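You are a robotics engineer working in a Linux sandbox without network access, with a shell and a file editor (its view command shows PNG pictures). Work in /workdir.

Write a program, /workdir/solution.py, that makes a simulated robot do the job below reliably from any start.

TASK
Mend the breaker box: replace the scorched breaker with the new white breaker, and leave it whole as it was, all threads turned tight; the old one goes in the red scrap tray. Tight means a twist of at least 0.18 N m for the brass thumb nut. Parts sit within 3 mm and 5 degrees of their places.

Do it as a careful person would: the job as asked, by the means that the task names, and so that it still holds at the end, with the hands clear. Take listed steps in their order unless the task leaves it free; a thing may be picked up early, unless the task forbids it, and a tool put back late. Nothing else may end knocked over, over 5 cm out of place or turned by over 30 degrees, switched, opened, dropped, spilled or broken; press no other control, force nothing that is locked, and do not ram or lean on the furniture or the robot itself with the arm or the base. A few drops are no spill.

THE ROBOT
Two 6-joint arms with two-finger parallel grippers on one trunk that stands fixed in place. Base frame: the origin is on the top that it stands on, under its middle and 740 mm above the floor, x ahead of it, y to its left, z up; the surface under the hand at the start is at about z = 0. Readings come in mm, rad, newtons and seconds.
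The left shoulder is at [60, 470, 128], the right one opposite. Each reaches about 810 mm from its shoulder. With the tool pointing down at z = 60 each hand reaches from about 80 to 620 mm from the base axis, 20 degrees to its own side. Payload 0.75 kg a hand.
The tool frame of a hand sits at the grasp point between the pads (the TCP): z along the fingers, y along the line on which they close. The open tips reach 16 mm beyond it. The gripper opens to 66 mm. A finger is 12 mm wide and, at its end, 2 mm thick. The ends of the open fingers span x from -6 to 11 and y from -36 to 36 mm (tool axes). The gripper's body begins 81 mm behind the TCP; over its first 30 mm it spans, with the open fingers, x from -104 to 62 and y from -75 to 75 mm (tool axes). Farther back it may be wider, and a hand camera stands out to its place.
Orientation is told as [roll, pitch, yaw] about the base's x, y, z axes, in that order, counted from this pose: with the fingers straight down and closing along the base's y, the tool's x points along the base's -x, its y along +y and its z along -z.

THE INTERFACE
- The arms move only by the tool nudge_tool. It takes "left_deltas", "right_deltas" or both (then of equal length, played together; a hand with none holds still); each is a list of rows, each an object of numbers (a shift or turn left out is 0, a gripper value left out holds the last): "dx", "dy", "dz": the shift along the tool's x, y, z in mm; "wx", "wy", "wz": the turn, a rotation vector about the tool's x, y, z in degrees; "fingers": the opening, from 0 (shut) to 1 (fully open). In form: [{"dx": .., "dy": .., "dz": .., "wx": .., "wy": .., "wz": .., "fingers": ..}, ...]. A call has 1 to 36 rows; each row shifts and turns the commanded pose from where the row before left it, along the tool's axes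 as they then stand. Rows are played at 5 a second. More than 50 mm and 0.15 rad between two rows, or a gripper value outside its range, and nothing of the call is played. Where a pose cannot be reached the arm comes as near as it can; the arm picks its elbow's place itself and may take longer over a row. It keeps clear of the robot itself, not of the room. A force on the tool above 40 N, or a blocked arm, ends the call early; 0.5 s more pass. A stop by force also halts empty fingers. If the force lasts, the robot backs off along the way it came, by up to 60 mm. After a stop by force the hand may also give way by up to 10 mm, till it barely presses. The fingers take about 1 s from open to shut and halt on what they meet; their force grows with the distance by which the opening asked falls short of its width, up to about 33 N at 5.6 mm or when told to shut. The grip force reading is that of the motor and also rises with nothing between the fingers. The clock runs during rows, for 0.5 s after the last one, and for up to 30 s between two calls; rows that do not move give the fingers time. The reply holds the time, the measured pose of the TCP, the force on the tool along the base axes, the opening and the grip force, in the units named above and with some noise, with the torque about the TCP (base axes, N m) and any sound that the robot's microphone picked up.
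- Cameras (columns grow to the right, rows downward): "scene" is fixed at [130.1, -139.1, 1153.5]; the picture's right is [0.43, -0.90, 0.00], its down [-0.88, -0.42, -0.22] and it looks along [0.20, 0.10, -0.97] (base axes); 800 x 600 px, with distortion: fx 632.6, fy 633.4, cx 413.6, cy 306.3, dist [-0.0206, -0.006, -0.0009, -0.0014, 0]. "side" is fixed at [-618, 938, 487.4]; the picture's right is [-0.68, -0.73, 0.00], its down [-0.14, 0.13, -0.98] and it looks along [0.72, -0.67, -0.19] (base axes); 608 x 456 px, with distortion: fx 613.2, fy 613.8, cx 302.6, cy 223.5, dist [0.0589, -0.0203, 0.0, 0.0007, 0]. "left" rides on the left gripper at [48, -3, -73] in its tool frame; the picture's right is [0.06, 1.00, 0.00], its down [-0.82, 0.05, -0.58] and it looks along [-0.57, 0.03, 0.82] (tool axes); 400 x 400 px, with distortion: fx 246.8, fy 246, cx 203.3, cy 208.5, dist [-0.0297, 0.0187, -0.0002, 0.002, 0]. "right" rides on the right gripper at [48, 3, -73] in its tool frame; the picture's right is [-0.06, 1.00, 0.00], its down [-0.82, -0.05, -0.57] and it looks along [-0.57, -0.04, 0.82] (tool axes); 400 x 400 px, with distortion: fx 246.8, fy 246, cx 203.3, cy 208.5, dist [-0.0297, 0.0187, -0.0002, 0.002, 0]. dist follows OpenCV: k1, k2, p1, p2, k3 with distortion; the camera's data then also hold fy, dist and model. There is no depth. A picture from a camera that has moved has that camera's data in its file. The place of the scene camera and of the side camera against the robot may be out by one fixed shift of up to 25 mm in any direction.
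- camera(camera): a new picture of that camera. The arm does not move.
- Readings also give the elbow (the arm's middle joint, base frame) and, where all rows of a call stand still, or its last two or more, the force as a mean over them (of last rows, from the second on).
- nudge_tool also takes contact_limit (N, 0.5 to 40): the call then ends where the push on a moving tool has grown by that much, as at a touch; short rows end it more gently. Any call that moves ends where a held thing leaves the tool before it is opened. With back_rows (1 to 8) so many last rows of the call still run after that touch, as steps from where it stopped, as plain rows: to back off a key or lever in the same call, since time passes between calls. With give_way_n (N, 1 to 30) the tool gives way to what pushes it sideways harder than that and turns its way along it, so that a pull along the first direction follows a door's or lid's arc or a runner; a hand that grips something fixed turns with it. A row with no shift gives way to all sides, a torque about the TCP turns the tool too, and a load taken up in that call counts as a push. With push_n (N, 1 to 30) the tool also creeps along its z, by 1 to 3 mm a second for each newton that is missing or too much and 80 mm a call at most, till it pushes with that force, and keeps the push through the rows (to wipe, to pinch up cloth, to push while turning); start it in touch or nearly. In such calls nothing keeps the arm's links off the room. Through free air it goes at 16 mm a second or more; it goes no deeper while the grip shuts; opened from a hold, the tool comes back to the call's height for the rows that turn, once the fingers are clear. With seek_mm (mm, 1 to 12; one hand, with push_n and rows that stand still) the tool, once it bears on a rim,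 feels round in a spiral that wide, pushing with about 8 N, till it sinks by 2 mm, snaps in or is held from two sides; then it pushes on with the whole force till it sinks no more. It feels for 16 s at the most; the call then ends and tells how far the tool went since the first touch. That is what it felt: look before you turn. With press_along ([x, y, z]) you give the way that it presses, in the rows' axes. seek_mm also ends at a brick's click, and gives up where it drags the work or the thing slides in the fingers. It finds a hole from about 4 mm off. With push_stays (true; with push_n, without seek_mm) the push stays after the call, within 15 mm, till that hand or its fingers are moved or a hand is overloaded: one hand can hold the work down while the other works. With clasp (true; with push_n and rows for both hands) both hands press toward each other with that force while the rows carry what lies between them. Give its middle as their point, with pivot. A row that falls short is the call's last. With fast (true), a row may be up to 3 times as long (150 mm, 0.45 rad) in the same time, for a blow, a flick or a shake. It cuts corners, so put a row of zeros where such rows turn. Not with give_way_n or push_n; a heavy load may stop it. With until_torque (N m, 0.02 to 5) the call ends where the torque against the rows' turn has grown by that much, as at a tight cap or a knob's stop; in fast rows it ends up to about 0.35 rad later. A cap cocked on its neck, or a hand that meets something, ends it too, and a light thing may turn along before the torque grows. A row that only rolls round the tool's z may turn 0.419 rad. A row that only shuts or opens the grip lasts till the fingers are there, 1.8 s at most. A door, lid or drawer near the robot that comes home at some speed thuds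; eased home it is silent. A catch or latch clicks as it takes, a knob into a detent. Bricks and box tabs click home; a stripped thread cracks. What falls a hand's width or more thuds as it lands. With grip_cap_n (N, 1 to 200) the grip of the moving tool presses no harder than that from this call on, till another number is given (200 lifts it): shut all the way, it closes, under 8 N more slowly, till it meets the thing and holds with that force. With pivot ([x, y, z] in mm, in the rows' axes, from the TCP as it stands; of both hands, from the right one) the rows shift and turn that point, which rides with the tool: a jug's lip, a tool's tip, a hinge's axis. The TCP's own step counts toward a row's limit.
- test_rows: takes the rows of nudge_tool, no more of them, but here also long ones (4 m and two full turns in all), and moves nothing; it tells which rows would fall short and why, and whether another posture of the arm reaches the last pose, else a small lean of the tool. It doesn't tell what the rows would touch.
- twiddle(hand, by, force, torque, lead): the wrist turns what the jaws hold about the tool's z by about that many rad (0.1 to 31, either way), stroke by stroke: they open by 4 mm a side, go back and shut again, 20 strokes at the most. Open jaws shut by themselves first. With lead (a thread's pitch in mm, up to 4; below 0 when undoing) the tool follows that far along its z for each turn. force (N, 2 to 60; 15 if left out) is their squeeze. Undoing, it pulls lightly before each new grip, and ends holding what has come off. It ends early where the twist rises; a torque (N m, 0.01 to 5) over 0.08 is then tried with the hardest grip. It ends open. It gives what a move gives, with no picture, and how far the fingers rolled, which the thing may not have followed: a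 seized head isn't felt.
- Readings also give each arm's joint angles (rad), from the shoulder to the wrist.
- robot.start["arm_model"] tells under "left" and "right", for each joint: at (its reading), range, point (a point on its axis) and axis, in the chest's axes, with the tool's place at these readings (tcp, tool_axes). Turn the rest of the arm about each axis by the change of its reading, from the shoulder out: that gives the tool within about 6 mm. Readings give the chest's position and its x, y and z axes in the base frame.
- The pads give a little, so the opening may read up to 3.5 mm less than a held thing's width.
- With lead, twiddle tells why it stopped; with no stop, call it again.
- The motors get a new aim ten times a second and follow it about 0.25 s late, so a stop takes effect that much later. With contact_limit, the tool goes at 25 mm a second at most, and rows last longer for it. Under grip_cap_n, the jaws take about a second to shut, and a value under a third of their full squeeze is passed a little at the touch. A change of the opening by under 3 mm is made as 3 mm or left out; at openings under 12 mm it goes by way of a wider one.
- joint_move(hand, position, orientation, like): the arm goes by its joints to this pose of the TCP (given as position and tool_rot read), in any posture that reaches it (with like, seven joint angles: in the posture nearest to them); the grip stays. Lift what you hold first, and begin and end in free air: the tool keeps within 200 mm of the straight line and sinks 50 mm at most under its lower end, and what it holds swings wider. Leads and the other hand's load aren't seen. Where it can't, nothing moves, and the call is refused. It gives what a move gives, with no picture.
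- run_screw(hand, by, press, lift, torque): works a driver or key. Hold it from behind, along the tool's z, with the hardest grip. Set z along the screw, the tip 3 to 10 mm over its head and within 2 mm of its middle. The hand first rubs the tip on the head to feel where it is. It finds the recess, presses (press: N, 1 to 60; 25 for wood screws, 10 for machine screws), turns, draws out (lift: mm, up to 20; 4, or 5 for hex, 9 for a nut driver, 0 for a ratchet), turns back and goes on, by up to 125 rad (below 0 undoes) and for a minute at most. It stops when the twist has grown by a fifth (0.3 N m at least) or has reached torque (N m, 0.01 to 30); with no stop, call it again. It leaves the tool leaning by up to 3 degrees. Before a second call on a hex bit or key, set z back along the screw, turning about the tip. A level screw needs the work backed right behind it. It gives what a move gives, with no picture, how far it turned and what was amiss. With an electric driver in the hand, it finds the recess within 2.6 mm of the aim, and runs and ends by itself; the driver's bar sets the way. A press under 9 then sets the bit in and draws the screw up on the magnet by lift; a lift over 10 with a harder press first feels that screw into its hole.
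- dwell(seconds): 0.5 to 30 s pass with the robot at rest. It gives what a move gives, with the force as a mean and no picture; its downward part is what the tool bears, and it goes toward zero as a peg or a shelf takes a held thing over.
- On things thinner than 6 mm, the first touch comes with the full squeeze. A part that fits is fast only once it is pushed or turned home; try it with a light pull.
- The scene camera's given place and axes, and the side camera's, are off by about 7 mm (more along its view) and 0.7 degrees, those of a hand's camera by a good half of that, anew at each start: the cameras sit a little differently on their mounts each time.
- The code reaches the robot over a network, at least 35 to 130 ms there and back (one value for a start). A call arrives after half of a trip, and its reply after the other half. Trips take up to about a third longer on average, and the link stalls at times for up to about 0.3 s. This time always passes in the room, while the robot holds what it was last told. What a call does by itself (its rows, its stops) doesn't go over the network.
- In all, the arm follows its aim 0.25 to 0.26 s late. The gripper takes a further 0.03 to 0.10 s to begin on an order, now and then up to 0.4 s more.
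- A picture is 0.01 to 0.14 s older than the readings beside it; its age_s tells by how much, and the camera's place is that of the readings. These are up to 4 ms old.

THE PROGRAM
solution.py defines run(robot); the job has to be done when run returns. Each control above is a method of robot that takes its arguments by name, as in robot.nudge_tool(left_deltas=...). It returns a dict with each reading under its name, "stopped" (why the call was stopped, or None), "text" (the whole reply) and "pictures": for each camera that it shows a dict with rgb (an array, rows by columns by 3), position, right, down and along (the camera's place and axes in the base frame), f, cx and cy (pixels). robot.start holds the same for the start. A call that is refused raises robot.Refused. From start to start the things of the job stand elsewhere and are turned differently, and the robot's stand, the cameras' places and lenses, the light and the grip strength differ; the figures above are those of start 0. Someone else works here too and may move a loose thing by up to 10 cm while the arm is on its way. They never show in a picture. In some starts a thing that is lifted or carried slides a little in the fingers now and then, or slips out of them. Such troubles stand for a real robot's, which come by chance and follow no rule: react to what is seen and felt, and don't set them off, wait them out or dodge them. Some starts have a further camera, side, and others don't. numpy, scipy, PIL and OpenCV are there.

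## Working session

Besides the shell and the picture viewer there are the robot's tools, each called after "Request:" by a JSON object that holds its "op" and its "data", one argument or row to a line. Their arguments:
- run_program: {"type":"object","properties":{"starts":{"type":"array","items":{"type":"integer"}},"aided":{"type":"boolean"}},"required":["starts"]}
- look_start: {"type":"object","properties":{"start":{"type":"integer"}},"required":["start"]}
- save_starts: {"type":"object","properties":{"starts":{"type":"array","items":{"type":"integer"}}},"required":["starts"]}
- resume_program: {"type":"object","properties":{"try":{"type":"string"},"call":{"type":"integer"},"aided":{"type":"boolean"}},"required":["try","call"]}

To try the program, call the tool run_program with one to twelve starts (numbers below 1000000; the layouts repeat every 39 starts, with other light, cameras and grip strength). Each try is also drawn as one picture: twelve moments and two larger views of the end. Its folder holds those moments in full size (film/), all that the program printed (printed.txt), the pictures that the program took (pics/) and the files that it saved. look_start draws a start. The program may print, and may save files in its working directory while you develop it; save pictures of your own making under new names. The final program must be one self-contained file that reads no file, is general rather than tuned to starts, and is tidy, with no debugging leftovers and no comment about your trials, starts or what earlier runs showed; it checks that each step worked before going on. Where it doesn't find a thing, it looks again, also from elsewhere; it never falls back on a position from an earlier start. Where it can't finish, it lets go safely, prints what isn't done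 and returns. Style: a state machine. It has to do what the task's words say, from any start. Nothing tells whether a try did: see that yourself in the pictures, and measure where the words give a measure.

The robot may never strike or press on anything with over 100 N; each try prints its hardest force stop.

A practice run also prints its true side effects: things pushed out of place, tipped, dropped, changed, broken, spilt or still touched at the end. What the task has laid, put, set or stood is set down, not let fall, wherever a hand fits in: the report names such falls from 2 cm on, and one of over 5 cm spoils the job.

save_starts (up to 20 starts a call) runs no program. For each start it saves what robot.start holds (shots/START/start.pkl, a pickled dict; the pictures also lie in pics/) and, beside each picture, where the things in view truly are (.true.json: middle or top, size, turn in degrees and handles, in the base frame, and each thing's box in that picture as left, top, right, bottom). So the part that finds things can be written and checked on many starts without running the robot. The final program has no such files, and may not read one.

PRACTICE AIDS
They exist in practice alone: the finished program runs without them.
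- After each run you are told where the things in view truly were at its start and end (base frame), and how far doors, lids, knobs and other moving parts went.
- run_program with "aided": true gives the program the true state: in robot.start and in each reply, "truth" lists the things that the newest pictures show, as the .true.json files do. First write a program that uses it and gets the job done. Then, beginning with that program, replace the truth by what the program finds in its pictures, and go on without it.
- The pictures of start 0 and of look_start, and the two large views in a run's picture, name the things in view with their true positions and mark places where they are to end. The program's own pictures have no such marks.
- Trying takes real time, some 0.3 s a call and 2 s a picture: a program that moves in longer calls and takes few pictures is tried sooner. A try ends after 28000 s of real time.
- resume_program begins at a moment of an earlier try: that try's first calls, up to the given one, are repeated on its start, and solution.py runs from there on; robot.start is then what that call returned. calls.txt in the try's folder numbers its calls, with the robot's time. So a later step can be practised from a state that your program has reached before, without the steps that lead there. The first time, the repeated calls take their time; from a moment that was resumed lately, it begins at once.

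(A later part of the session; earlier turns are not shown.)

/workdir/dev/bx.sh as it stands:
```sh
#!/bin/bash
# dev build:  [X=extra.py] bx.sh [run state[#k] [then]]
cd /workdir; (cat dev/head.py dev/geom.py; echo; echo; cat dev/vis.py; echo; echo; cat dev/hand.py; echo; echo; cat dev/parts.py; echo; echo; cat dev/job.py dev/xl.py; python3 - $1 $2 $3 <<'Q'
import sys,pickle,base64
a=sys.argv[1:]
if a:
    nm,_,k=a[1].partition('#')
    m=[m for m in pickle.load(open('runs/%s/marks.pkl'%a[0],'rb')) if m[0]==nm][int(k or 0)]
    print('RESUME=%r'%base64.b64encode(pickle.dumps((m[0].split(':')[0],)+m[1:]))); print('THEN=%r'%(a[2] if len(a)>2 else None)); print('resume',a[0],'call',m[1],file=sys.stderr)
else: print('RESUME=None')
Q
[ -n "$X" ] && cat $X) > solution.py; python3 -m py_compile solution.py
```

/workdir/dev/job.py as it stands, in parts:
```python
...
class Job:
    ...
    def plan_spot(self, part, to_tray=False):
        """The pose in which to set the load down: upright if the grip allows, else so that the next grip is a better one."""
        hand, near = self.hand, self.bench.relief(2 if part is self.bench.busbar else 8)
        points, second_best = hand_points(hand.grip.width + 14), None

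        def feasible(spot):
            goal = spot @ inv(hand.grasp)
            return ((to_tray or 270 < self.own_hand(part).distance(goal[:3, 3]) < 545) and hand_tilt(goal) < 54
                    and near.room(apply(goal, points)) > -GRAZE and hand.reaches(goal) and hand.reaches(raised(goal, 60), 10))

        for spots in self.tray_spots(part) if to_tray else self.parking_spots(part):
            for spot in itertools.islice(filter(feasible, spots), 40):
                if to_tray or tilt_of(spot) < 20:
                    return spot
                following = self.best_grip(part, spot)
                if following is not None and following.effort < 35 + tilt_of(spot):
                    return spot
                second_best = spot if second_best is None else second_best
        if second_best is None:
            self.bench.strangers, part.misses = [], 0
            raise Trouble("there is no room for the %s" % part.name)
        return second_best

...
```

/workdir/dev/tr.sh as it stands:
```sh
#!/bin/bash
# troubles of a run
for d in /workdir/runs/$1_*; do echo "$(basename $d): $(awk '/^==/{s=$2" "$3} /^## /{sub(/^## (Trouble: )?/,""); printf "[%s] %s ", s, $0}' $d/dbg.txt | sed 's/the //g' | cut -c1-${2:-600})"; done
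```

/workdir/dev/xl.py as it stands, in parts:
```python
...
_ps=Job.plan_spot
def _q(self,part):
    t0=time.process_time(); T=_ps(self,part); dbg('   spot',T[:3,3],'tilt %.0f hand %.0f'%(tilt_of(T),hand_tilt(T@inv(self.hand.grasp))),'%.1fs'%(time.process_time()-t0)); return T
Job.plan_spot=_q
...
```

```bash
cd /workdir; sed -i 's/^def _q(self,part):/def _q(self,part,**k):/; s/T=_ps(self,part); dbg/T=_ps(self,part,**k); dbg/' dev/xl.py; sed -i 's/itertools.islice(filter(feasible, spots), 40)/itertools.islice(filter(feasible, spots), 0, 600, 10)/' dev/job.py; dev/tr.sh 032 150 | grep -v "^==" | head -20; dev/bx.sh 032_start132 scrap:scorched
```

```text
032_start125: [scrap:scorched 258] EXC [('run', 2066), ('step', 1287), ('scrap', 1448)] TypeError("_q() got an unexpected keyword argument 'to_tray'") 
032_start126: [scrap:scorched 257] EXC [('run', 2066), ('step', 1287), ('scrap', 1448)] TypeError("_q() got an unexpected keyword argument 'to_tray'") 
032_start127: [scrap:scorched 266] EXC [('run', 2066), ('step', 1287), ('scrap', 1448)] TypeError("_q() got an unexpected keyword argument 'to_tray'") 
032_start128: [scrap:scorched 249] EXC [('run', 2066), ('step', 1287), ('scrap', 1448)] TypeError("_q() got an unexpected keyword argument 'to_tray'") 
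032_start129: [scrap:scorched 263] EXC [('run', 2066), ('step', 1287), ('scrap', 1448)] TypeError("_q() got an unexpected keyword argument 'to_tray'") 
032_start130: [scrap:scorched 282] EXC [('run', 2066), ('step', 1287), ('scrap', 1448)] TypeError("_q() got an unexpected keyword argument 'to_tray'") 
032_start131: [scrap:scorched 278] EXC [('run', 2066), ('step', 1287), ('scrap', 1448)] TypeError("_q() got an unexpected keyword argument 'to_tray'") 
032_start132: [lift:cover 214] right hand was stopped: stopped in row 1 (right hand): held thing left tool; commanded pose is now measured one. [scrap:scorched 295]
032_start133: [scrap:scorched 288] EXC [('run', 2066), ('step', 1287), ('scrap', 1448)] TypeError("_q() got an unexpected keyword argument 'to_tray'") 
032_start134: [scrap:scorched 264] EXC [('run', 2066), ('step', 1287), ('scrap', 1448)] TypeError("_q() got an unexpected keyword argument 'to_tray'") 
032_start135: [scrap:scorched 267] EXC [('run', 2066), ('step', 1287), ('scrap', 1448)] TypeError("_q() got an unexpected keyword argument 'to_tray'") 
032_start136: [scrap:scorched 272] EXC [('run', 2066), ('step', 1287), ('scrap', 1448)] TypeError("_q() got an unexpected keyword argument 'to_tray'") resume 032_start132 call 295
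```

Request:
{"op": "resume_program", "data": {
  "try": "032_start132",
  "call": 295,
  "aided": true
}}

```text
start 132: the program ran to its end; ended at 1314 s after 617 calls; force stops 0; side effects: none; picture: runs/033_start132/film.png
truly, at the start (base frame, mm): grey breaker cover middle [318.0, -45.0, 67.0], turned -90.0 degrees; grey main switch middle [318.0, -9.0, 57.0], turned -90.0 degrees; new white breaker middle [456.0, -203.0, 49.0], turned -26.0 degrees; cream lighting breaker middle [318.0, -81.0, 57.0], turned -90.0 degrees; orange busbar middle [349.0, -45.0, 70.0], turned -90.0 degrees; brass thumb nut middle [318.0, 36.0, 81.0], turned -90.0 degrees; brass thumb nut middle [318.0, -126.0, 81.0], turned -90.0 degrees; scorched breaker middle [318.0, -45.0, 57.0], turned -90.0 degrees; red scrap tray inside top [428.0, -365.0, 16.0], turned -90.0 degrees; wooden breaker case middle [318.0, -45.0, 51.0], turned -90.0 degrees; teal kit board middle [358.0, -45.0, 19.0], turned -90.0 degrees; red scrap tray middle [428.0, -365.0, 30.0], turned -90.0 degrees; fuse board leaflet middle [636.0, 120.0, 133.0], turned -90.0 degrees; breaker box leaflet middle [636.0, -320.0, 133.0], turned -90.0 degrees
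truly, at the end (base frame, mm): grey breaker cover middle [317.0, -45.0, 67.0], turned -91.0 degrees; grey main switch middle [317.0, -9.0, 57.0], turned -90.0 degrees; new white breaker middle [317.0, -45.0, 57.0], turned -90.0 degrees; cream lighting breaker middle [317.0, -81.0, 57.0], turned -90.0 degrees; orange busbar middle [348.0, -45.0, 70.0], turned -90.0 degrees; brass thumb nut middle [317.0, 36.0, 81.0], turned -39.0 degrees; brass thumb nut middle [317.0, -126.0, 81.0], turned -14.0 degrees; scorched breaker middle [428.0, -366.0, 53.0], turned -90.0 degrees; blue wash tub middle [404.0, 510.0, 25.0], turned -90.0 degrees; red scrap tray middle [428.0, -365.0, 30.0], turned -90.0 degrees; grey t-shirt middle [497.0, 507.0, 29.0], its own corners (two of the hem, then the upper outer ends) [[411.0, 506.0, 6.0], [495.0, 474.0, 18.0], [474.0, 606.0, 5.0], [481.0, 433.0, 5.0]], the middle of its top edge [563.0, 594.0, 7.0], 19% lying open; breaker box leaflet middle [636.0, -320.0, 133.0], turned -90.0 degrees; stock carton middle [100.0, -770.0, 440.0], turned -180.0 degrees; 6 A stock carton lid middle [100.0, -763.0, 472.0], turned to -0.0 degrees (shut 0.0, open 170.0)
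truly, parts that move: 6 A stock carton lid turns from 0 (shut) to 170 (open) degrees: -0 at the start, -0 to -0 on the way, -0 at the end
The breaker box is mended. [troubles 4]
```

```bash
cd /workdir; dev/tr.sh 033 900; dev/bx.sh; (nice python3 tmp/p2.py new,busbar 12 > tmp/p2.out 2>&1 &)
```

```text
033_start132: [insert:new 327] new breaker does not go into its place. [insert:cover 452] right hand was stopped: stopped in row 6 (right hand): held thing left tool; commanded pose is now measured one. [take:left 700] left thumb nut is not where it was. [report: 912] The breaker box is mended. 
```

Request:
{"op": "run_program", "data": {
  "starts": [125,126,127,128,129,130,131,133,134,135,136,137],
  "aided": true
}}

```text
start 125: the program ran to its end; ended at 1216 s after 823 calls; force stops 0; side effects: none; picture: runs/034_start125/film.png
truly, at the start (base frame, mm): grey breaker cover middle [318.0, -45.0, 67.0], turned -90.0 degrees; grey main switch middle [318.0, -9.0, 57.0], turned -90.0 degrees; new white breaker middle [374.0, -250.0, 49.0], turned -71.0 degrees; cream lighting breaker middle [318.0, -81.0, 57.0], turned -90.0 degrees; orange busbar middle [349.0, -45.0, 70.0], turned -90.0 degrees; brass thumb nut middle [318.0, 36.0, 81.0], turned -90.0 degrees; brass thumb nut middle [318.0, -126.0, 81.0], turned -90.0 degrees; scorched breaker middle [318.0, -45.0, 57.0], turned -90.0 degrees; red scrap tray inside top [428.0, -365.0, 16.0], turned -90.0 degrees; green t-shirt middle [277.0, 507.0, 29.0], its own corners (two of the hem, then the upper outer ends) [[191.0, 506.0, 6.0], [275.0, 474.0, 18.0], [254.0, 606.0, 5.0], [261.0, 433.0, 5.0]], the middle of its top edge [343.0, 594.0, 7.0], 19% lying open; blue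 wash tub middle [404.0, 510.0, 25.0], turned -90.0 degrees; red scrap tray middle [428.0, -365.0, 30.0], turned -90.0 degrees; grey t-shirt middle [497.0, 507.0, 29.0], its own corners (two of the hem, then the upper outer ends) [[411.0, 506.0, 6.0], [495.0, 474.0, 18.0], [474.0, 606.0, 5.0], [481.0, 433.0, 5.0]], the middle of its top edge [563.0, 594.0, 7.0], 19% lying open; wooden breaker case middle [318.0, -45.0, 51.0], turned -90.0 degrees; breaker box leaflet middle [636.0, -320.0, 133.0], turned -90.0 degrees; teal kit board middle [358.0, -45.0, 19.0], turned -90.0 degrees
truly, at the end (base frame, mm): grey breaker cover middle [317.0, -45.0, 67.0], turned -90.0 degrees; grey main switch middle [317.0, -10.0, 57.0], turned -90.0 degrees; new white breaker middle [317.0, -46.0, 57.0], turned -90.0 degrees; cream lighting breaker middle [317.0, -82.0, 57.0], turned -90.0 degrees; orange busbar middle [349.0, -46.0, 70.0], turned -90.0 degrees; brass thumb nut middle [317.0, 35.0, 81.0], turned -62.0 degrees; brass thumb nut middle [317.0, -127.0, 81.0], turned -1.0 degrees; scorched breaker middle [429.0, -368.0, 53.0], turned -90.0 degrees; red scrap tray inside top [428.0, -365.0, 16.0], turned -90.0 degrees; green t-shirt middle [277.0, 507.0, 29.0], its own corners (two of the hem, then the upper outer ends) [[191.0, 506.0, 6.0], [275.0, 474.0, 18.0], [254.0, 606.0, 5.0], [261.0, 433.0, 5.0]], the middle of its top edge [343.0, 594.0, 7.0], 19% lying open; blue wash tub middle [404.0, 510.0, 25.0], turned -90.0 degrees; red scrap tray middle [428.0, -365.0, 30.0], turned -90.0 degrees; grey t-shirt middle [497.0, 507.0, 29.0], its own corners (two of the hem, then the upper outer ends) [[411.0, 506.0, 6.0], [495.0, 474.0, 18.0], [474.0, 606.0, 5.0], [481.0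, 433.0, 5.0]], the middle of its top edge [563.0, 594.0, 7.0], 19% lying open; breaker box leaflet middle [636.0, -320.0, 133.0], turned -90.0 degrees; stock carton middle [100.0, -770.0, 440.0], turned -180.0 degrees; 6 A stock carton lid middle [100.0, -763.0, 472.0], turned to -0.0 degrees (shut 0.0, open 170.0)
truly, parts that move: 6 A stock carton lid turns from 0 (shut) to 170 (open) degrees: -0 at the start, -0 to -0 on the way, -0 at the end
The breaker box is mended. [troubles 1]

start 126: the program ran to its end; ended at 1116 s after 800 calls; force stops 0; side effects: none; picture: runs/034_start126/film.png
truly, at the start (base frame, mm): grey breaker cover middle [318.0, -45.0, 67.0], turned -90.0 degrees; grey main switch middle [318.0, -9.0, 57.0], turned -90.0 degrees; new white breaker middle [343.0, -245.0, 49.0], turned 81.0 degrees; cream lighting breaker middle [318.0, -81.0, 57.0], turned -90.0 degrees; orange busbar middle [349.0, -45.0, 70.0], turned -90.0 degrees; brass thumb nut middle [318.0, 36.0, 81.0], turned -90.0 degrees; brass thumb nut middle [318.0, -126.0, 81.0], turned -90.0 degrees; scorched breaker middle [318.0, -45.0, 57.0], turned -90.0 degrees; red scrap tray inside top [428.0, -365.0, 16.0], turned -90.0 degrees; wooden breaker case middle [318.0, -45.0, 51.0], turned -90.0 degrees; teal kit board middle [358.0, -45.0, 19.0], turned -90.0 degrees; red scrap tray middle [428.0, -365.0, 30.0], turned -90.0 degrees; breaker box leaflet middle [636.0, -320.0, 133.0], turned -90.0 degrees; fuse board leaflet middle [636.0, 120.0, 133.0], turned -90.0 degrees
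truly, at the end (base frame, mm): grey breaker cover middle [317.0, -45.0, 67.0], turned -90.0 degrees; grey main switch middle [317.0, -8.0, 57.0], turned -90.0 degrees; new white breaker middle [317.0, -44.0, 57.0], turned -90.0 degrees; cream lighting breaker middle [317.0, -80.0, 57.0], turned -90.0 degrees; orange busbar middle [349.0, -44.0, 70.0], turned -90.0 degrees; brass thumb nut middle [317.0, 37.0, 81.0], turned -58.0 degrees; brass thumb nut middle [317.0, -125.0, 81.0], turned 5.0 degrees; scorched breaker middle [429.0, -369.0, 53.0], turned -90.0 degrees; red scrap tray middle [428.0, -365.0, 30.0], turned -90.0 degrees; breaker box leaflet middle [636.0, -320.0, 133.0], turned -90.0 degrees; stock carton middle [100.0, -770.0, 440.0], turned -180.0 degrees
The breaker box is mended. [troubles 0]

start 127: the program ran to its end; ended at 1224 s after 887 calls; force stops 0; side effects: none; picture: runs/034_start127/film.png
truly, at the start (base frame, mm): grey breaker cover middle [318.0, -45.0, 67.0], turned -90.0 degrees; grey main switch middle [318.0, -9.0, 57.0], turned -90.0 degrees; new white breaker middle [460.0, -138.0, 49.0], turned -18.0 degrees; cream lighting breaker middle [318.0, -81.0, 57.0], turned -90.0 degrees; orange busbar middle [349.0, -45.0, 70.0], turned -90.0 degrees; brass thumb nut middle [318.0, 36.0, 81.0], turned -90.0 degrees; brass thumb nut middle [318.0, -126.0, 81.0], turned -90.0 degrees; scorched breaker middle [318.0, -45.0, 57.0], turned -90.0 degrees; red scrap tray inside top [428.0, -365.0, 16.0], turned -90.0 degrees; wooden breaker case middle [318.0, -45.0, 51.0], turned -90.0 degrees; teal kit board middle [358.0, -45.0, 19.0], turned -90.0 degrees; red scrap tray middle [428.0, -365.0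, 30.0], turned -90.0 degrees; fuse board leaflet middle [636.0, 120.0, 133.0], turned -90.0 degrees; breaker box leaflet middle [636.0, -320.0, 133.0], turned -90.0 degrees
truly, at the end (base frame, mm): grey breaker cover middle [318.0, -45.0, 67.0], turned -90.0 degrees; grey main switch middle [317.0, -10.0, 57.0], turned -90.0 degrees; new white breaker middle [317.0, -46.0, 57.0], turned -90.0 degrees; cream lighting breaker middle [317.0, -82.0, 57.0], turned -90.0 degrees; orange busbar middle [348.0, -45.0, 70.0], turned -90.0 degrees; brass thumb nut middle [317.0, 35.0, 81.0], turned -70.0 degrees; brass thumb nut middle [317.0, -127.0, 81.0], turned 2.0 degrees; scorched breaker middle [427.0, -367.0, 53.0], turned -91.0 degrees; red scrap tray middle [428.0, -365.0, 30.0], turned -90.0 degrees; breaker box leaflet middle [636.0, -320.0, 133.0], turned -90.0 degrees; stock carton middle [100.0, -770.0, 440.0], turned -180.0 degrees; 6 A stock carton lid middle [100.0, -763.0, 472.0], turned to -0.0 degrees (shut 0.0, open 170.0)
truly, parts that move: 6 A stock carton lid turns from 0 (shut) to 170 (open) degrees: -0 at the start, -0 to -0 on the way, -0 at the end
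The breaker box is mended. [troubles 0]

start 128: the program ran to its end; ended at 1080 s after 771 calls; force stops 0; side effects: none; picture: runs/034_start128/film.png
truly, at the start (base frame, mm): grey breaker cover middle [318.0, -45.0, 67.0], turned -90.0 degrees; grey main switch middle [318.0, -9.0, 57.0], turned -90.0 degrees; new white breaker middle [371.0, -235.0, 49.0], turned 12.0 degrees; cream lighting breaker middle [318.0, -81.0, 57.0], turned -90.0 degrees; orange busbar middle [349.0, -45.0, 70.0], turned -90.0 degrees; brass thumb nut middle [318.0, 36.0, 81.0], turned -90.0 degrees; brass thumb nut middle [318.0, -126.0, 81.0], turned -90.0 degrees; scorched breaker middle [318.0, -45.0, 57.0], turned -90.0 degrees; red scrap tray inside top [428.0, -365.0, 16.0], turned -90.0 degrees; red scrap tray middle [428.0, -365.0, 30.0], turned -90.0 degrees; blue wash tub middle [404.0, 510.0, 25.0], turned -90.0 degrees; grey t-shirt middle [497.0, 507.0, 29.0], its own corners (two of the hem, then the upper outer ends) [[411.0, 506.0, 6.0], [495.0, 474.0, 18.0], [474.0, 606.0, 5.0], [481.0, 433.0, 5.0]], the middle of its top edge [563.0, 594.0, 7.0], 19% lying open; green t-shirt middle [277.0, 507.0, 29.0], its own corners (two of the hem, then the upper outer ends) [[191.0, 506.0, 6.0], [275.0, 474.0, 18.0], [254.0, 606.0, 5.0], [261.0, 433.0, 5.0]], the middle of its top edge [343.0, 594.0, 7.0], 19% lying open; breaker box leaflet middle [636.0, -320.0, 133.0], turned -90.0 degrees; wooden breaker case middle [318.0, -45.0, 51.0], turned -90.0 degrees; teal kit board middle [358.0, -45.0, 19.0], turned -90.0 degrees
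truly, at the end (base frame, mm): grey breaker cover middle [318.0, -44.0, 67.0], turned -89.0 degrees; grey main switch middle [317.0, -9.0, 57.0], turned -89.0 degrees; new white breaker middle [317.0, -45.0, 57.0], turned -89.0 degrees; cream lighting breaker middle [318.0, -81.0, 57.0], turned -89.0 degrees; orange busbar middle [349.0, -44.0, 70.0], turned -89.0 degrees; brass thumb nut middle [317.0, 36.0, 81.0], turned -57.0 degrees; brass thumb nut middle [318.0, -126.0, 81.0], turned -7.0 degrees; scorched breaker middle [427.0, -365.0, 53.0], turned -90.0 degrees; green t-shirt middle [277.0, 507.0, 29.0], its own corners (two of the hem, then the upper outer ends) [[191.0, 506.0, 6.0], [275.0, 474.0, 18.0], [254.0, 606.0, 5.0], [261.0, 433.0, 5.0]], the middle of its top edge [343.0, 594.0, 7.0], 19% lying open; blue wash tub middle [404.0, 510.0, 25.0], turned -90.0 degrees; red scrap tray middle [428.0, -365.0, 30.0], turned -90.0 degrees; grey t-shirt middle [497.0, 507.0, 29.0], its own corners (two of the hem, then the upper outer ends) [[411.0, 506.0, 6.0], [495.0, 474.0, 18.0], [474.0, 606.0, 5.0], [481.0, 433.0, 5.0]], the middle of its top edge [563.0, 594.0, 7.0], 19% lying open; breaker box leaflet middle [636.0, -320.0, 133.0], turned -90.0 degrees; stock carton middle [100.0, -770.0, 440.0], turned -180.0 degrees; 6 A stock carton lid middle [100.0, -763.0, 472.0], turned to -0.0 degrees (shut 0.0, open 170.0)
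truly, parts that move: 6 A stock carton lid turns from 0 (shut) to 170 (open) degrees: -0 at the start, -0 to -0 on the way, -0 at the end
The breaker box is mended. [troubles 0]

start 129: the program ran to its end; ended at 1183 s after 840 calls; force stops 0; side effects: none; picture: runs/034_start129/film.png
truly, at the start (base frame, mm): grey breaker cover middle [318.0, -45.0, 67.0], turned -90.0 degrees; grey main switch middle [318.0, -9.0, 57.0], turned -90.0 degrees; new white breaker middle [464.0, -173.0, 49.0], turned -26.0 degrees; cream lighting breaker middle [318.0, -81.0, 57.0], turned -90.0 degrees; orange busbar middle [349.0, -45.0, 70.0], turned -90.0 degrees; brass thumb nut middle [318.0, 36.0, 81.0], turned -90.0 degrees; brass thumb nut middle [318.0, -126.0, 81.0], turned -90.0 degrees; scorched breaker middle [318.0, -45.0, 57.0], turned -90.0 degrees; red scrap tray inside top [428.0, -365.0, 16.0], turned -90.0 degrees; wooden breaker case middle [318.0, -45.0, 51.0], turned -90.0 degrees; teal kit board middle [358.0, -45.0, 19.0], turned -90.0 degrees; red scrap tray middle [428.0, -365.0, 30.0], turned -90.0 degrees; fuse board leaflet middle [636.0, 120.0, 133.0], turned -90.0 degrees; breaker box leaflet middle [636.0, -320.0, 133.0], turned -90.0 degrees
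truly, at the end (base frame, mm): grey breaker cover middle [317.0, -45.0, 67.0], turned -90.0 degrees; grey main switch middle [317.0, -9.0, 57.0], turned -90.0 degrees; new white breaker middle [317.0, -45.0, 57.0], turned -90.0 degrees; cream lighting breaker middle [317.0, -81.0, 57.0], turned -90.0 degrees; orange busbar middle [348.0, -45.0, 70.0], turned -90.0 degrees; brass thumb nut middle [317.0, 36.0, 81.0], turned -99.0 degrees; brass thumb nut middle [317.0, -126.0, 81.0], turned 26.0 degrees; scorched breaker middle [428.0, -369.0, 53.0], turned -91.0 degrees; green t-shirt middle [276.0, 507.0, 29.0], its own corners (two of the hem, then the upper outer ends) [[191.0, 506.0, 6.0], [274.0, 474.0, 18.0], [254.0, 607.0, 5.0], [261.0, 433.0, 5.0]], the middle of its top edge [343.0, 594.0, 7.0], 19% lying open; red scrap tray middle [428.0, -365.0, 30.0], turned -90.0 degrees; blue wash tub middle [404.0, 510.0, 25.0], turned -90.0 degrees; grey t-shirt middle [496.0, 507.0, 29.0], its own corners (two of the hem, then the upper outer ends) [[411.0, 506.0, 6.0], [494.0, 474.0, 18.0], [474.0, 607.0, 5.0], [481.0, 433.0, 5.0]], the middle of its top edge [563.0, 594.0, 7.0], 19% lying open; breaker box leaflet middle [636.0, -320.0, 133.0], turned -90.0 degrees; stock carton middle [100.0, -770.0, 440.0], turned -180.0 degrees; 6 A stock carton lid middle [100.0, -763.0, 472.0], turned to -0.0 degrees (shut 0.0, open 170.0)
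truly, parts that move: 6 A stock carton lid turns from 0 (shut) to 170 (open) degrees: -0 at the start, -0 to -0 on the way, -0 at the end
The breaker box is mended. [troubles 1]

start 130: the program ran to its end; ended at 1186 s after 893 calls; force stops 0; side effects: none; picture: runs/034_start130/film.png
truly, at the start (base frame, mm): grey breaker cover middle [318.0, -45.0, 67.0], turned -90.0 degrees; grey main switch middle [318.0, -9.0, 57.0], turned -90.0 degrees; new white breaker middle [412.0, -223.0, 49.0], turned 71.0 degrees; cream lighting breaker middle [318.0, -81.0, 57.0], turned -90.0 degrees; orange busbar middle [349.0, -45.0, 70.0], turned -90.0 degrees; brass thumb nut middle [318.0, 36.0, 81.0], turned -90.0 degrees; brass thumb nut middle [318.0, -126.0, 81.0], turned -90.0 degrees; scorched breaker middle [318.0, -45.0, 57.0], turned -90.0 degrees; red scrap tray inside top [428.0, -365.0, 16.0], turned -90.0 degrees; red scrap tray middle [428.0, -365.0, 30.0], turned -90.0 degrees; blue wash tub middle [404.0, 510.0, 25.0], turned -90.0 degrees; grey t-shirt middle [497.0, 507.0, 29.0], its own corners (two of the hem, then the upper outer ends) [[411.0, 506.0, 6.0], [495.0, 474.0, 18.0], [474.0, 606.0, 5.0], [481.0, 433.0, 5.0]], the middle of its top edge [563.0, 594.0, 7.0], 19% lying open; green t-shirt middle [277.0, 507.0, 29.0], its own corners (two of the hem, then the upper outer ends) [[191.0, 506.0, 6.0], [275.0, 474.0, 18.0], [254.0, 606.0, 5.0], [261.0, 433.0, 5.0]], the middle of its top edge [343.0, 594.0, 7.0], 19% lying open; breaker box leaflet middle [636.0, -320.0, 133.0], turned -90.0 degrees; wooden breaker case middle [318.0, -45.0, 51.0], turned -90.0 degrees; teal kit board middle [358.0, -45.0, 19.0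], turned -90.0 degrees
truly, at the end (base frame, mm): grey breaker cover middle [316.0, -45.0, 67.0], turned -90.0 degrees; grey main switch middle [317.0, -8.0, 57.0], turned -90.0 degrees; new white breaker middle [317.0, -44.0, 57.0], turned -90.0 degrees; cream lighting breaker middle [317.0, -80.0, 57.0], turned -90.0 degrees; orange busbar middle [348.0, -44.0, 70.0], turned -90.0 degrees; brass thumb nut middle [317.0, 37.0, 81.0], turned -54.0 degrees; brass thumb nut middle [317.0, -125.0, 81.0], turned -30.0 degrees; scorched breaker middle [426.0, -366.0, 53.0], turned -91.0 degrees; green t-shirt middle [277.0, 507.0, 29.0], its own corners (two of the hem, then the upper outer ends) [[191.0, 506.0, 6.0], [275.0, 474.0, 18.0], [254.0, 606.0, 5.0], [261.0, 433.0, 5.0]], the middle of its top edge [343.0, 594.0, 7.0], 19% lying open; red scrap tray middle [428.0, -365.0, 30.0], turned -90.0 degrees; blue wash tub middle [404.0, 510.0, 25.0], turned -90.0 degrees; grey t-shirt middle [497.0, 507.0, 29.0], its own corners (two of the hem, then the upper outer ends) [[411.0, 506.0, 6.0], [495.0, 474.0, 18.0], [474.0, 606.0, 5.0], [481.0, 433.0, 5.0]], the middle of its top edge [563.0, 594.0, 7.0], 19% lying open; breaker box leaflet middle [636.0, -320.0, 133.0], turned -90.0 degrees; stock carton middle [100.0, -770.0, 440.0], turned -180.0 degrees
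The breaker box is mended. [troubles 0]

start 131: the program ran to its end; ended at 1086 s after 783 calls; force stops 0; side effects: none; picture: runs/034_start131/film.png
truly, at the start (base frame, mm): grey breaker cover middle [318.0, -45.0, 67.0], turned -90.0 degrees; grey main switch middle [318.0, -9.0, 57.0], turned -90.0 degrees; new white breaker middle [460.0, -132.0, 49.0], turned -127.0 degrees; cream lighting breaker middle [318.0, -81.0, 57.0], turned -90.0 degrees; orange busbar middle [349.0, -45.0, 70.0], turned -90.0 degrees; brass thumb nut middle [318.0, 36.0, 81.0], turned -90.0 degrees; brass thumb nut middle [318.0, -126.0, 81.0], turned -90.0 degrees; scorched breaker middle [318.0, -45.0, 57.0], turned -90.0 degrees; red scrap tray inside top [428.0, -365.0, 16.0], turned -90.0 degrees; wooden breaker case middle [318.0, -45.0, 51.0], turned -90.0 degrees; teal kit board middle [358.0, -45.0, 19.0], turned -90.0 degrees; red scrap tray middle [428.0, -365.0, 30.0], turned -90.0 degrees; breaker box leaflet middle [636.0, -320.0, 133.0], turned -90.0 degrees; fuse board leaflet middle [636.0, 120.0, 133.0], turned -90.0 degrees
truly, at the end (base frame, mm): grey breaker cover middle [317.0, -44.0, 67.0], turned -90.0 degrees; grey main switch middle [317.0, -8.0, 57.0], turned -90.0 degrees; new white breaker middle [317.0, -44.0, 57.0], turned -90.0 degrees; cream lighting breaker middle [317.0, -80.0, 57.0], turned -90.0 degrees; orange busbar middle [348.0, -44.0, 70.0], turned -90.0 degrees; brass thumb nut middle [317.0, 37.0, 81.0], turned -39.0 degrees; brass thumb nut middle [317.0, -125.0, 81.0], turned 7.0 degrees; scorched breaker middle [422.0, -363.0, 53.0], turned -90.0 degrees; green t-shirt middle [277.0, 507.0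, 29.0], its own corners (two of the hem, then the upper outer ends) [[191.0, 506.0, 6.0], [275.0, 474.0, 18.0], [254.0, 606.0, 5.0], [261.0, 433.0, 5.0]], the middle of its top edge [343.0, 594.0, 7.0], 19% lying open; blue wash tub middle [404.0, 510.0, 25.0], turned -90.0 degrees; red scrap tray middle [428.0, -365.0, 30.0], turned -90.0 degrees; grey t-shirt middle [497.0, 507.0, 29.0], its own corners (two of the hem, then the upper outer ends) [[411.0, 506.0, 6.0], [495.0, 474.0, 18.0], [474.0, 606.0, 5.0], [481.0, 433.0, 5.0]], the middle of its top edge [563.0, 594.0, 7.0], 19% lying open; breaker box leaflet middle [636.0, -320.0, 133.0], turned -90.0 degrees; stock carton middle [100.0, -770.0, 440.0], turned -180.0 degrees; 6 A stock carton lid middle [100.0, -763.0, 472.0], turned to -0.0 degrees (shut 0.0, open 170.0)
truly, parts that move: 6 A stock carton lid turns from 0 (shut) to 170 (open) degrees: -0 at the start, -0 to -0 on the way, -0 at the end
The breaker box is mended. [troubles 0]

start 133: the program ran to its end; ended at 1160 s after 847 calls; force stops 0; side effects: none; picture: runs/034_start133/film.png
truly, at the start (base frame, mm): grey breaker cover middle [318.0, -45.0, 67.0], turned -90.0 degrees; grey main switch middle [318.0, -9.0, 57.0], turned -90.0 degrees; new white breaker middle [450.0, -129.0, 49.0], turned 129.0 degrees; cream lighting breaker middle [318.0, -81.0, 57.0], turned -90.0 degrees; orange busbar middle [349.0, -45.0, 70.0], turned -90.0 degrees; brass thumb nut middle [318.0, 36.0, 81.0], turned -90.0 degrees; brass thumb nut middle [318.0, -126.0, 81.0], turned -90.0 degrees; scorched breaker middle [318.0, -45.0, 57.0], turned -90.0 degrees; red scrap tray inside top [428.0, -365.0, 16.0],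 turned -90.0 degrees; wooden breaker case middle [318.0, -45.0, 51.0], turned -90.0 degrees; teal kit board middle [358.0, -45.0, 19.0], turned -90.0 degrees; red scrap tray middle [428.0, -365.0, 30.0], turned -90.0 degrees; breaker box leaflet middle [636.0, -320.0, 133.0], turned -90.0 degrees; fuse board leaflet middle [636.0, 120.0, 133.0], turned -90.0 degrees
truly, at the end (base frame, mm): grey breaker cover middle [317.0, -43.0, 67.0], turned -90.0 degrees; grey main switch middle [317.0, -8.0, 57.0], turned -89.0 degrees; new white breaker middle [317.0, -44.0, 57.0], turned -90.0 degrees; cream lighting breaker middle [318.0, -80.0, 57.0], turned -89.0 degrees; orange busbar middle [349.0, -44.0, 70.0], turned -90.0 degrees; brass thumb nut middle [316.0, 37.0, 81.0], turned -94.0 degrees; brass thumb nut middle [318.0, -125.0, 81.0], turned -30.0 degrees; scorched breaker middle [426.0, -367.0, 53.0], turned -90.0 degrees; red scrap tray inside top [428.0, -365.0, 16.0], turned -90.0 degrees; green t-shirt middle [276.0, 507.0, 29.0], its own corners (two of the hem, then the upper outer ends) [[191.0, 506.0, 6.0], [274.0, 474.0, 18.0], [254.0, 607.0, 5.0], [261.0, 433.0, 5.0]], the middle of its top edge [343.0, 594.0, 7.0], 19% lying open; red scrap tray middle [428.0, -365.0, 30.0], turned -90.0 degrees; blue wash tub middle [404.0, 510.0, 25.0], turned -90.0 degrees; grey t-shirt middle [496.0, 507.0, 29.0], its own corners (two of the hem, then the upper outer ends) [[411.0, 506.0, 6.0], [494.0, 474.0, 18.0], [474.0, 607.0, 5.0], [481.0, 433.0, 5.0]], the middle of its top edge [563.0, 594.0, 7.0], 19% lying open; breaker box leaflet middle [636.0, -320.0, 133.0], turned -90.0 degrees; stock carton middle [100.0, -770.0, 440.0], turned -180.0 degrees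; 6 A stock carton lid middle [100.0, -763.0, 472.0], turned to -0.0 degrees (shut 0.0, open 170.0)
truly, parts that move: 6 A stock carton lid turns from 0 (shut) to 170 (open) degrees: -0 at the start, -0 to -0 on the way, -0 at the end
The breaker box is mended. [troubles 0]

start 134: the program ran to its end; ended at 1283 s after 913 calls; force stops 0; side effects: none; picture: runs/034_start134/film.png
truly, at the start (base frame, mm): grey breaker cover middle [318.0, -45.0, 67.0], turned -90.0 degrees; grey main switch middle [318.0, -9.0, 57.0], turned -90.0 degrees; new white breaker middle [465.0, -121.0, 49.0], turned -110.0 degrees; cream lighting breaker middle [318.0, -81.0, 57.0], turned -90.0 degrees; orange busbar middle [349.0, -45.0, 70.0], turned -90.0 degrees; brass thumb nut middle [318.0, 36.0, 81.0], turned -90.0 degrees; brass thumb nut middle [318.0, -126.0, 81.0], turned -90.0 degrees; scorched breaker middle [318.0, -45.0, 57.0], turned -90.0 degrees; red scrap tray inside top [374.0, -293.0, 16.0], turned -10.0 degrees; red scrap tray middle [374.0, -293.0, 30.0], turned -10.0 degrees; wooden breaker case middle [318.0, -45.0, 51.0], turned -90.0 degrees; teal kit board middle [358.0, -45.0, 19.0], turned -90.0 degrees; breaker box leaflet middle [636.0, -320.0, 133.0], turned -90.0 degrees; fuse board leaflet middle [636.0, 120.0, 133.0], turned -90.0 degrees
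truly, at the end (base frame, mm): grey breaker cover middle [318.0, -44.0, 67.0], turned -90.0 degrees; grey main switch middle [317.0, -9.0, 57.0], turned -90.0 degrees; new white breaker middle [317.0, -45.0, 57.0], turned -90.0 degrees; cream lighting breaker middle [317.0, -81.0, 57.0], turned -90.0 degrees; orange busbar middle [348.0, -45.0, 70.0], turned -90.0 degrees; brass thumb nut middle [317.0, 36.0, 81.0], turned -22.0 degrees; brass thumb nut middle [317.0, -126.0, 81.0], turned -2.0 degrees; scorched breaker middle [367.0, -293.0, 53.0], turned -90.0 degrees; red scrap tray inside top [374.0, -293.0, 16.0], turned -10.0 degrees; green t-shirt middle [276.0, 507.0, 29.0], its own corners (two of the hem, then the upper outer ends) [[191.0, 506.0, 6.0], [274.0, 474.0, 18.0], [254.0, 607.0, 5.0], [261.0, 433.0, 5.0]], the middle of its top edge [343.0, 594.0, 7.0], 19% lying open; blue wash tub middle [404.0, 510.0, 25.0], turned -90.0 degrees; red scrap tray middle [374.0, -293.0, 30.0], turned -10.0 degrees; breaker box leaflet middle [636.0, -320.0, 133.0], turned -90.0 degrees; stock carton middle [100.0, -770.0, 440.0], turned -180.0 degrees; 6 A stock carton lid middle [100.0, -763.0, 472.0], turned to -0.0 degrees (shut 0.0, open 170.0)
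truly, parts that move: 6 A stock carton lid turns from 0 (shut) to 170 (open) degrees: -0 at the start, -0 to -0 on the way, -0 at the end
The breaker box is mended. [troubles 1]

start 135: the program ran to its end; ended at 1150 s after 799 calls; force stops 0; side effects: none; picture: runs/034_start135/film.png
truly, at the start (base frame, mm): grey breaker cover middle [318.0, -45.0, 67.0], turned -90.0 degrees; grey main switch middle [318.0, -9.0, 57.0], turned -90.0 degrees; new white breaker middle [446.0, -188.0, 49.0], turned 108.0 degrees; cream lighting breaker middle [318.0, -81.0, 57.0], turned -90.0 degrees; orange busbar middle [349.0, -45.0, 70.0], turned -90.0 degrees; brass thumb nut middle [318.0, 36.0, 81.0], turned -90.0 degrees; brass thumb nut middle [318.0, -126.0, 81.0], turned -90.0 degrees; scorched breaker middle [318.0, -45.0, 57.0], turned -90.0 degrees; red scrap tray inside top [428.0, -365.0, 16.0], turned -90.0 degrees; blue wash tub middle [404.0, 510.0, 25.0], turned -90.0 degrees; grey t-shirt middle [496.0, 507.0, 29.0], its own corners (two of the hem, then the upper outer ends) [[411.0, 506.0, 6.0], [494.0, 474.0, 18.0], [474.0, 607.0, 5.0], [481.0, 433.0, 5.0]], the middle of its top edge [563.0, 594.0, 7.0], 19% lying open; green t-shirt middle [276.0, 507.0, 29.0], its own corners (two of the hem, then the upper outer ends) [[191.0, 506.0, 6.0], [274.0, 474.0, 18.0], [254.0, 607.0, 5.0], [261.0, 433.0, 5.0]], the middle of its top edge [343.0, 594.0, 7.0], 19% lying open; red scrap tray middle [428.0, -365.0, 30.0], turned -90.0 degrees; wooden breaker case middle [318.0, -45.0, 51.0], turned -90.0 degrees; breaker box leaflet middle [636.0, -320.0, 133.0], turned -90.0 degrees; teal kit board middle [358.0, -45.0,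 19.0], turned -90.0 degrees
truly, at the end (base frame, mm): grey breaker cover middle [317.0, -45.0, 67.0], turned -91.0 degrees; grey main switch middle [317.0, -10.0, 57.0], turned -90.0 degrees; new white breaker middle [317.0, -46.0, 57.0], turned -90.0 degrees; cream lighting breaker middle [317.0, -82.0, 57.0], turned -90.0 degrees; orange busbar middle [348.0, -46.0, 70.0], turned -90.0 degrees; brass thumb nut middle [317.0, 35.0, 81.0], turned -83.0 degrees; brass thumb nut middle [317.0, -127.0, 81.0], turned -44.0 degrees; scorched breaker middle [429.0, -365.0, 53.0], turned -89.0 degrees; red scrap tray inside top [428.0, -365.0, 16.0], turned -90.0 degrees; green t-shirt middle [276.0, 507.0, 29.0], its own corners (two of the hem, then the upper outer ends) [[191.0, 506.0, 6.0], [274.0, 474.0, 18.0], [254.0, 607.0, 5.0], [261.0, 433.0, 5.0]], the middle of its top edge [343.0, 594.0, 7.0], 19% lying open; blue wash tub middle [404.0, 510.0, 25.0], turned -90.0 degrees; red scrap tray middle [428.0, -365.0, 30.0], turned -90.0 degrees; grey t-shirt middle [496.0, 507.0, 29.0], its own corners (two of the hem, then the upper outer ends) [[411.0, 506.0, 6.0], [494.0, 474.0, 18.0], [474.0, 607.0, 5.0], [481.0, 433.0, 5.0]], the middle of its top edge [563.0, 594.0, 7.0], 19% lying open; breaker box leaflet middle [636.0, -320.0, 133.0], turned -90.0 degrees; stock carton middle [100.0, -770.0, 440.0], turned -180.0 degrees; 6 A stock carton lid middle [100.0, -763.0, 472.0], turned to -0.0 degrees (shut 0.0, open 170.0)
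truly, parts that move: 6 A stock carton lid turns from 0 (shut) to 170 (open) degrees: -0 at the start, -0 to -0 on the way, -0 at the end
The breaker box is mended. [troubles 0]

start 136: the program ran to its end; ended at 1140 s after 826 calls; force stops 0; side effects: none; picture: runs/034_start136/film.png
truly, at the start (base frame, mm): grey breaker cover middle [318.0, -45.0, 67.0], turned -90.0 degrees; grey main switch middle [318.0, -9.0, 57.0], turned -90.0 degrees; new white breaker middle [294.0, -241.0, 49.0], turned 153.0 degrees; cream lighting breaker middle [318.0, -81.0, 57.0], turned -90.0 degrees; orange busbar middle [349.0, -45.0, 70.0], turned -90.0 degrees; brass thumb nut middle [318.0, 36.0, 81.0], turned -90.0 degrees; brass thumb nut middle [318.0, -126.0, 81.0], turned -90.0 degrees; scorched breaker middle [318.0, -45.0, 57.0], turned -90.0 degrees; red scrap tray inside top [428.0, -365.0, 16.0], turned -90.0 degrees; wooden breaker case middle [318.0, -45.0, 51.0], turned -90.0 degrees; teal kit board middle [358.0, -45.0, 19.0], turned -90.0 degrees; red scrap tray middle [428.0, -365.0, 30.0], turned -90.0 degrees; fuse board leaflet middle [636.0, 120.0, 133.0], turned -90.0 degrees; breaker box leaflet middle [636.0, -320.0, 133.0], turned -90.0 degrees
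truly, at the end (base frame, mm): grey breaker cover middle [318.0, -45.0, 67.0], turned -90.0 degrees; grey main switch middle [317.0, -9.0, 57.0], turned -90.0 degrees; new white breaker middle [317.0, -45.0, 57.0], turned -90.0 degrees; cream lighting breaker middle [317.0, -81.0, 57.0], turned -90.0 degrees; orange busbar middle [348.0, -45.0, 70.0], turned -90.0 degrees; brass thumb nut middle [317.0, 36.0, 81.0], turned -44.0 degrees; brass thumb nut middle [317.0, -126.0, 81.0], turned 2.0 degrees; scorched breaker middle [429.0, -363.0, 53.0], turned -90.0 degrees; red scrap tray inside top [428.0, -365.0, 16.0], turned -90.0 degrees; green t-shirt middle [276.0, 507.0, 29.0], its own corners (two of the hem, then the upper outer ends) [[191.0, 506.0, 6.0], [274.0, 474.0, 18.0], [254.0, 607.0, 5.0], [261.0, 433.0, 5.0]], the middle of its top edge [343.0, 594.0, 7.0], 19% lying open; blue wash tub middle [404.0, 510.0, 25.0], turned -90.0 degrees; red scrap tray middle [428.0, -365.0, 30.0], turned -90.0 degrees; grey t-shirt middle [496.0, 507.0, 29.0], its own corners (two of the hem, then the upper outer ends) [[411.0, 506.0, 6.0], [494.0, 474.0, 18.0], [474.0, 607.0, 5.0], [481.0, 433.0, 5.0]], the middle of its top edge [563.0, 594.0, 7.0], 19% lying open; breaker box leaflet middle [636.0, -320.0, 133.0], turned -90.0 degrees; stock carton middle [100.0, -770.0, 440.0], turned -180.0 degrees
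The breaker box is mended. [troubles 0]

start 137: the program ran to its end; ended at 1153 s after 818 calls; force stops 0; side effects: none; picture: runs/034_start137/film.png
truly, at the start (base frame, mm): grey breaker cover middle [318.0, -45.0, 67.0], turned -90.0 degrees; grey main switch middle [318.0, -9.0, 57.0], turned -90.0 degrees; new white breaker middle [241.0, -190.0, 49.0], turned -72.0 degrees; cream lighting breaker middle [318.0, -81.0, 57.0], turned -90.0 degrees; orange busbar middle [349.0, -45.0, 70.0], turned -90.0 degrees; brass thumb nut middle [318.0, 36.0, 81.0], turned -90.0 degrees; brass thumb nut middle [318.0, -126.0, 81.0], turned -90.0 degrees; scorched breaker middle [318.0, -45.0, 57.0], turned -90.0 degrees; red scrap tray inside top [428.0, -365.0, 16.0], turned -90.0 degrees; wooden breaker case middle [318.0, -45.0, 51.0], turned -90.0 degrees; teal kit board middle [358.0, -45.0, 19.0], turned -90.0 degrees; red scrap tray middle [428.0, -365.0, 30.0], turned -90.0 degrees; breaker box leaflet middle [636.0, -320.0, 133.0], turned -90.0 degrees; fuse board leaflet middle [636.0, 120.0, 133.0], turned -90.0 degrees
truly, at the end (base frame, mm): grey breaker cover middle [318.0, -45.0, 67.0], turned -91.0 degrees; grey main switch middle [318.0, -9.0, 57.0], turned -90.0 degrees; new white breaker middle [317.0, -45.0, 57.0], turned -90.0 degrees; cream lighting breaker middle [317.0, -81.0, 57.0], turned -90.0 degrees; orange busbar middle [349.0, -46.0, 70.0], turned -90.0 degrees; brass thumb nut middle [318.0, 36.0, 81.0], turned -45.0 degrees; brass thumb nut middle [317.0, -126.0, 81.0], turned -58.0 degrees; scorched breaker middle [431.0, -366.0, 53.0], turned -91.0 degrees; red scrap tray inside top [428.0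, -365.0, 16.0], turned -90.0 degrees; blue wash tub middle [404.0, 510.0, 25.0], turned -90.0 degrees; red scrap tray middle [428.0, -365.0, 30.0], turned -90.0 degrees; grey t-shirt middle [497.0, 507.0, 29.0], its own corners (two of the hem, then the upper outer ends) [[411.0, 506.0, 6.0], [495.0, 474.0, 18.0], [474.0, 606.0, 5.0], [481.0, 433.0, 5.0]], the middle of its top edge [563.0, 594.0, 7.0], 19% lying open; breaker box leaflet middle [636.0, -320.0, 133.0], turned -90.0 degrees; stock carton middle [100.0, -770.0, 440.0], turned -180.0 degrees; 6 A stock carton lid middle [100.0, -763.0, 472.0], turned to -0.0 degrees (shut 0.0, open 170.0)
truly, parts that move: 6 A stock carton lid turns from 0 (shut) to 170 (open) degrees: -0 at the start, -0 to -0 on the way, -0 at the end
The breaker box is mended. [troubles 0]
```

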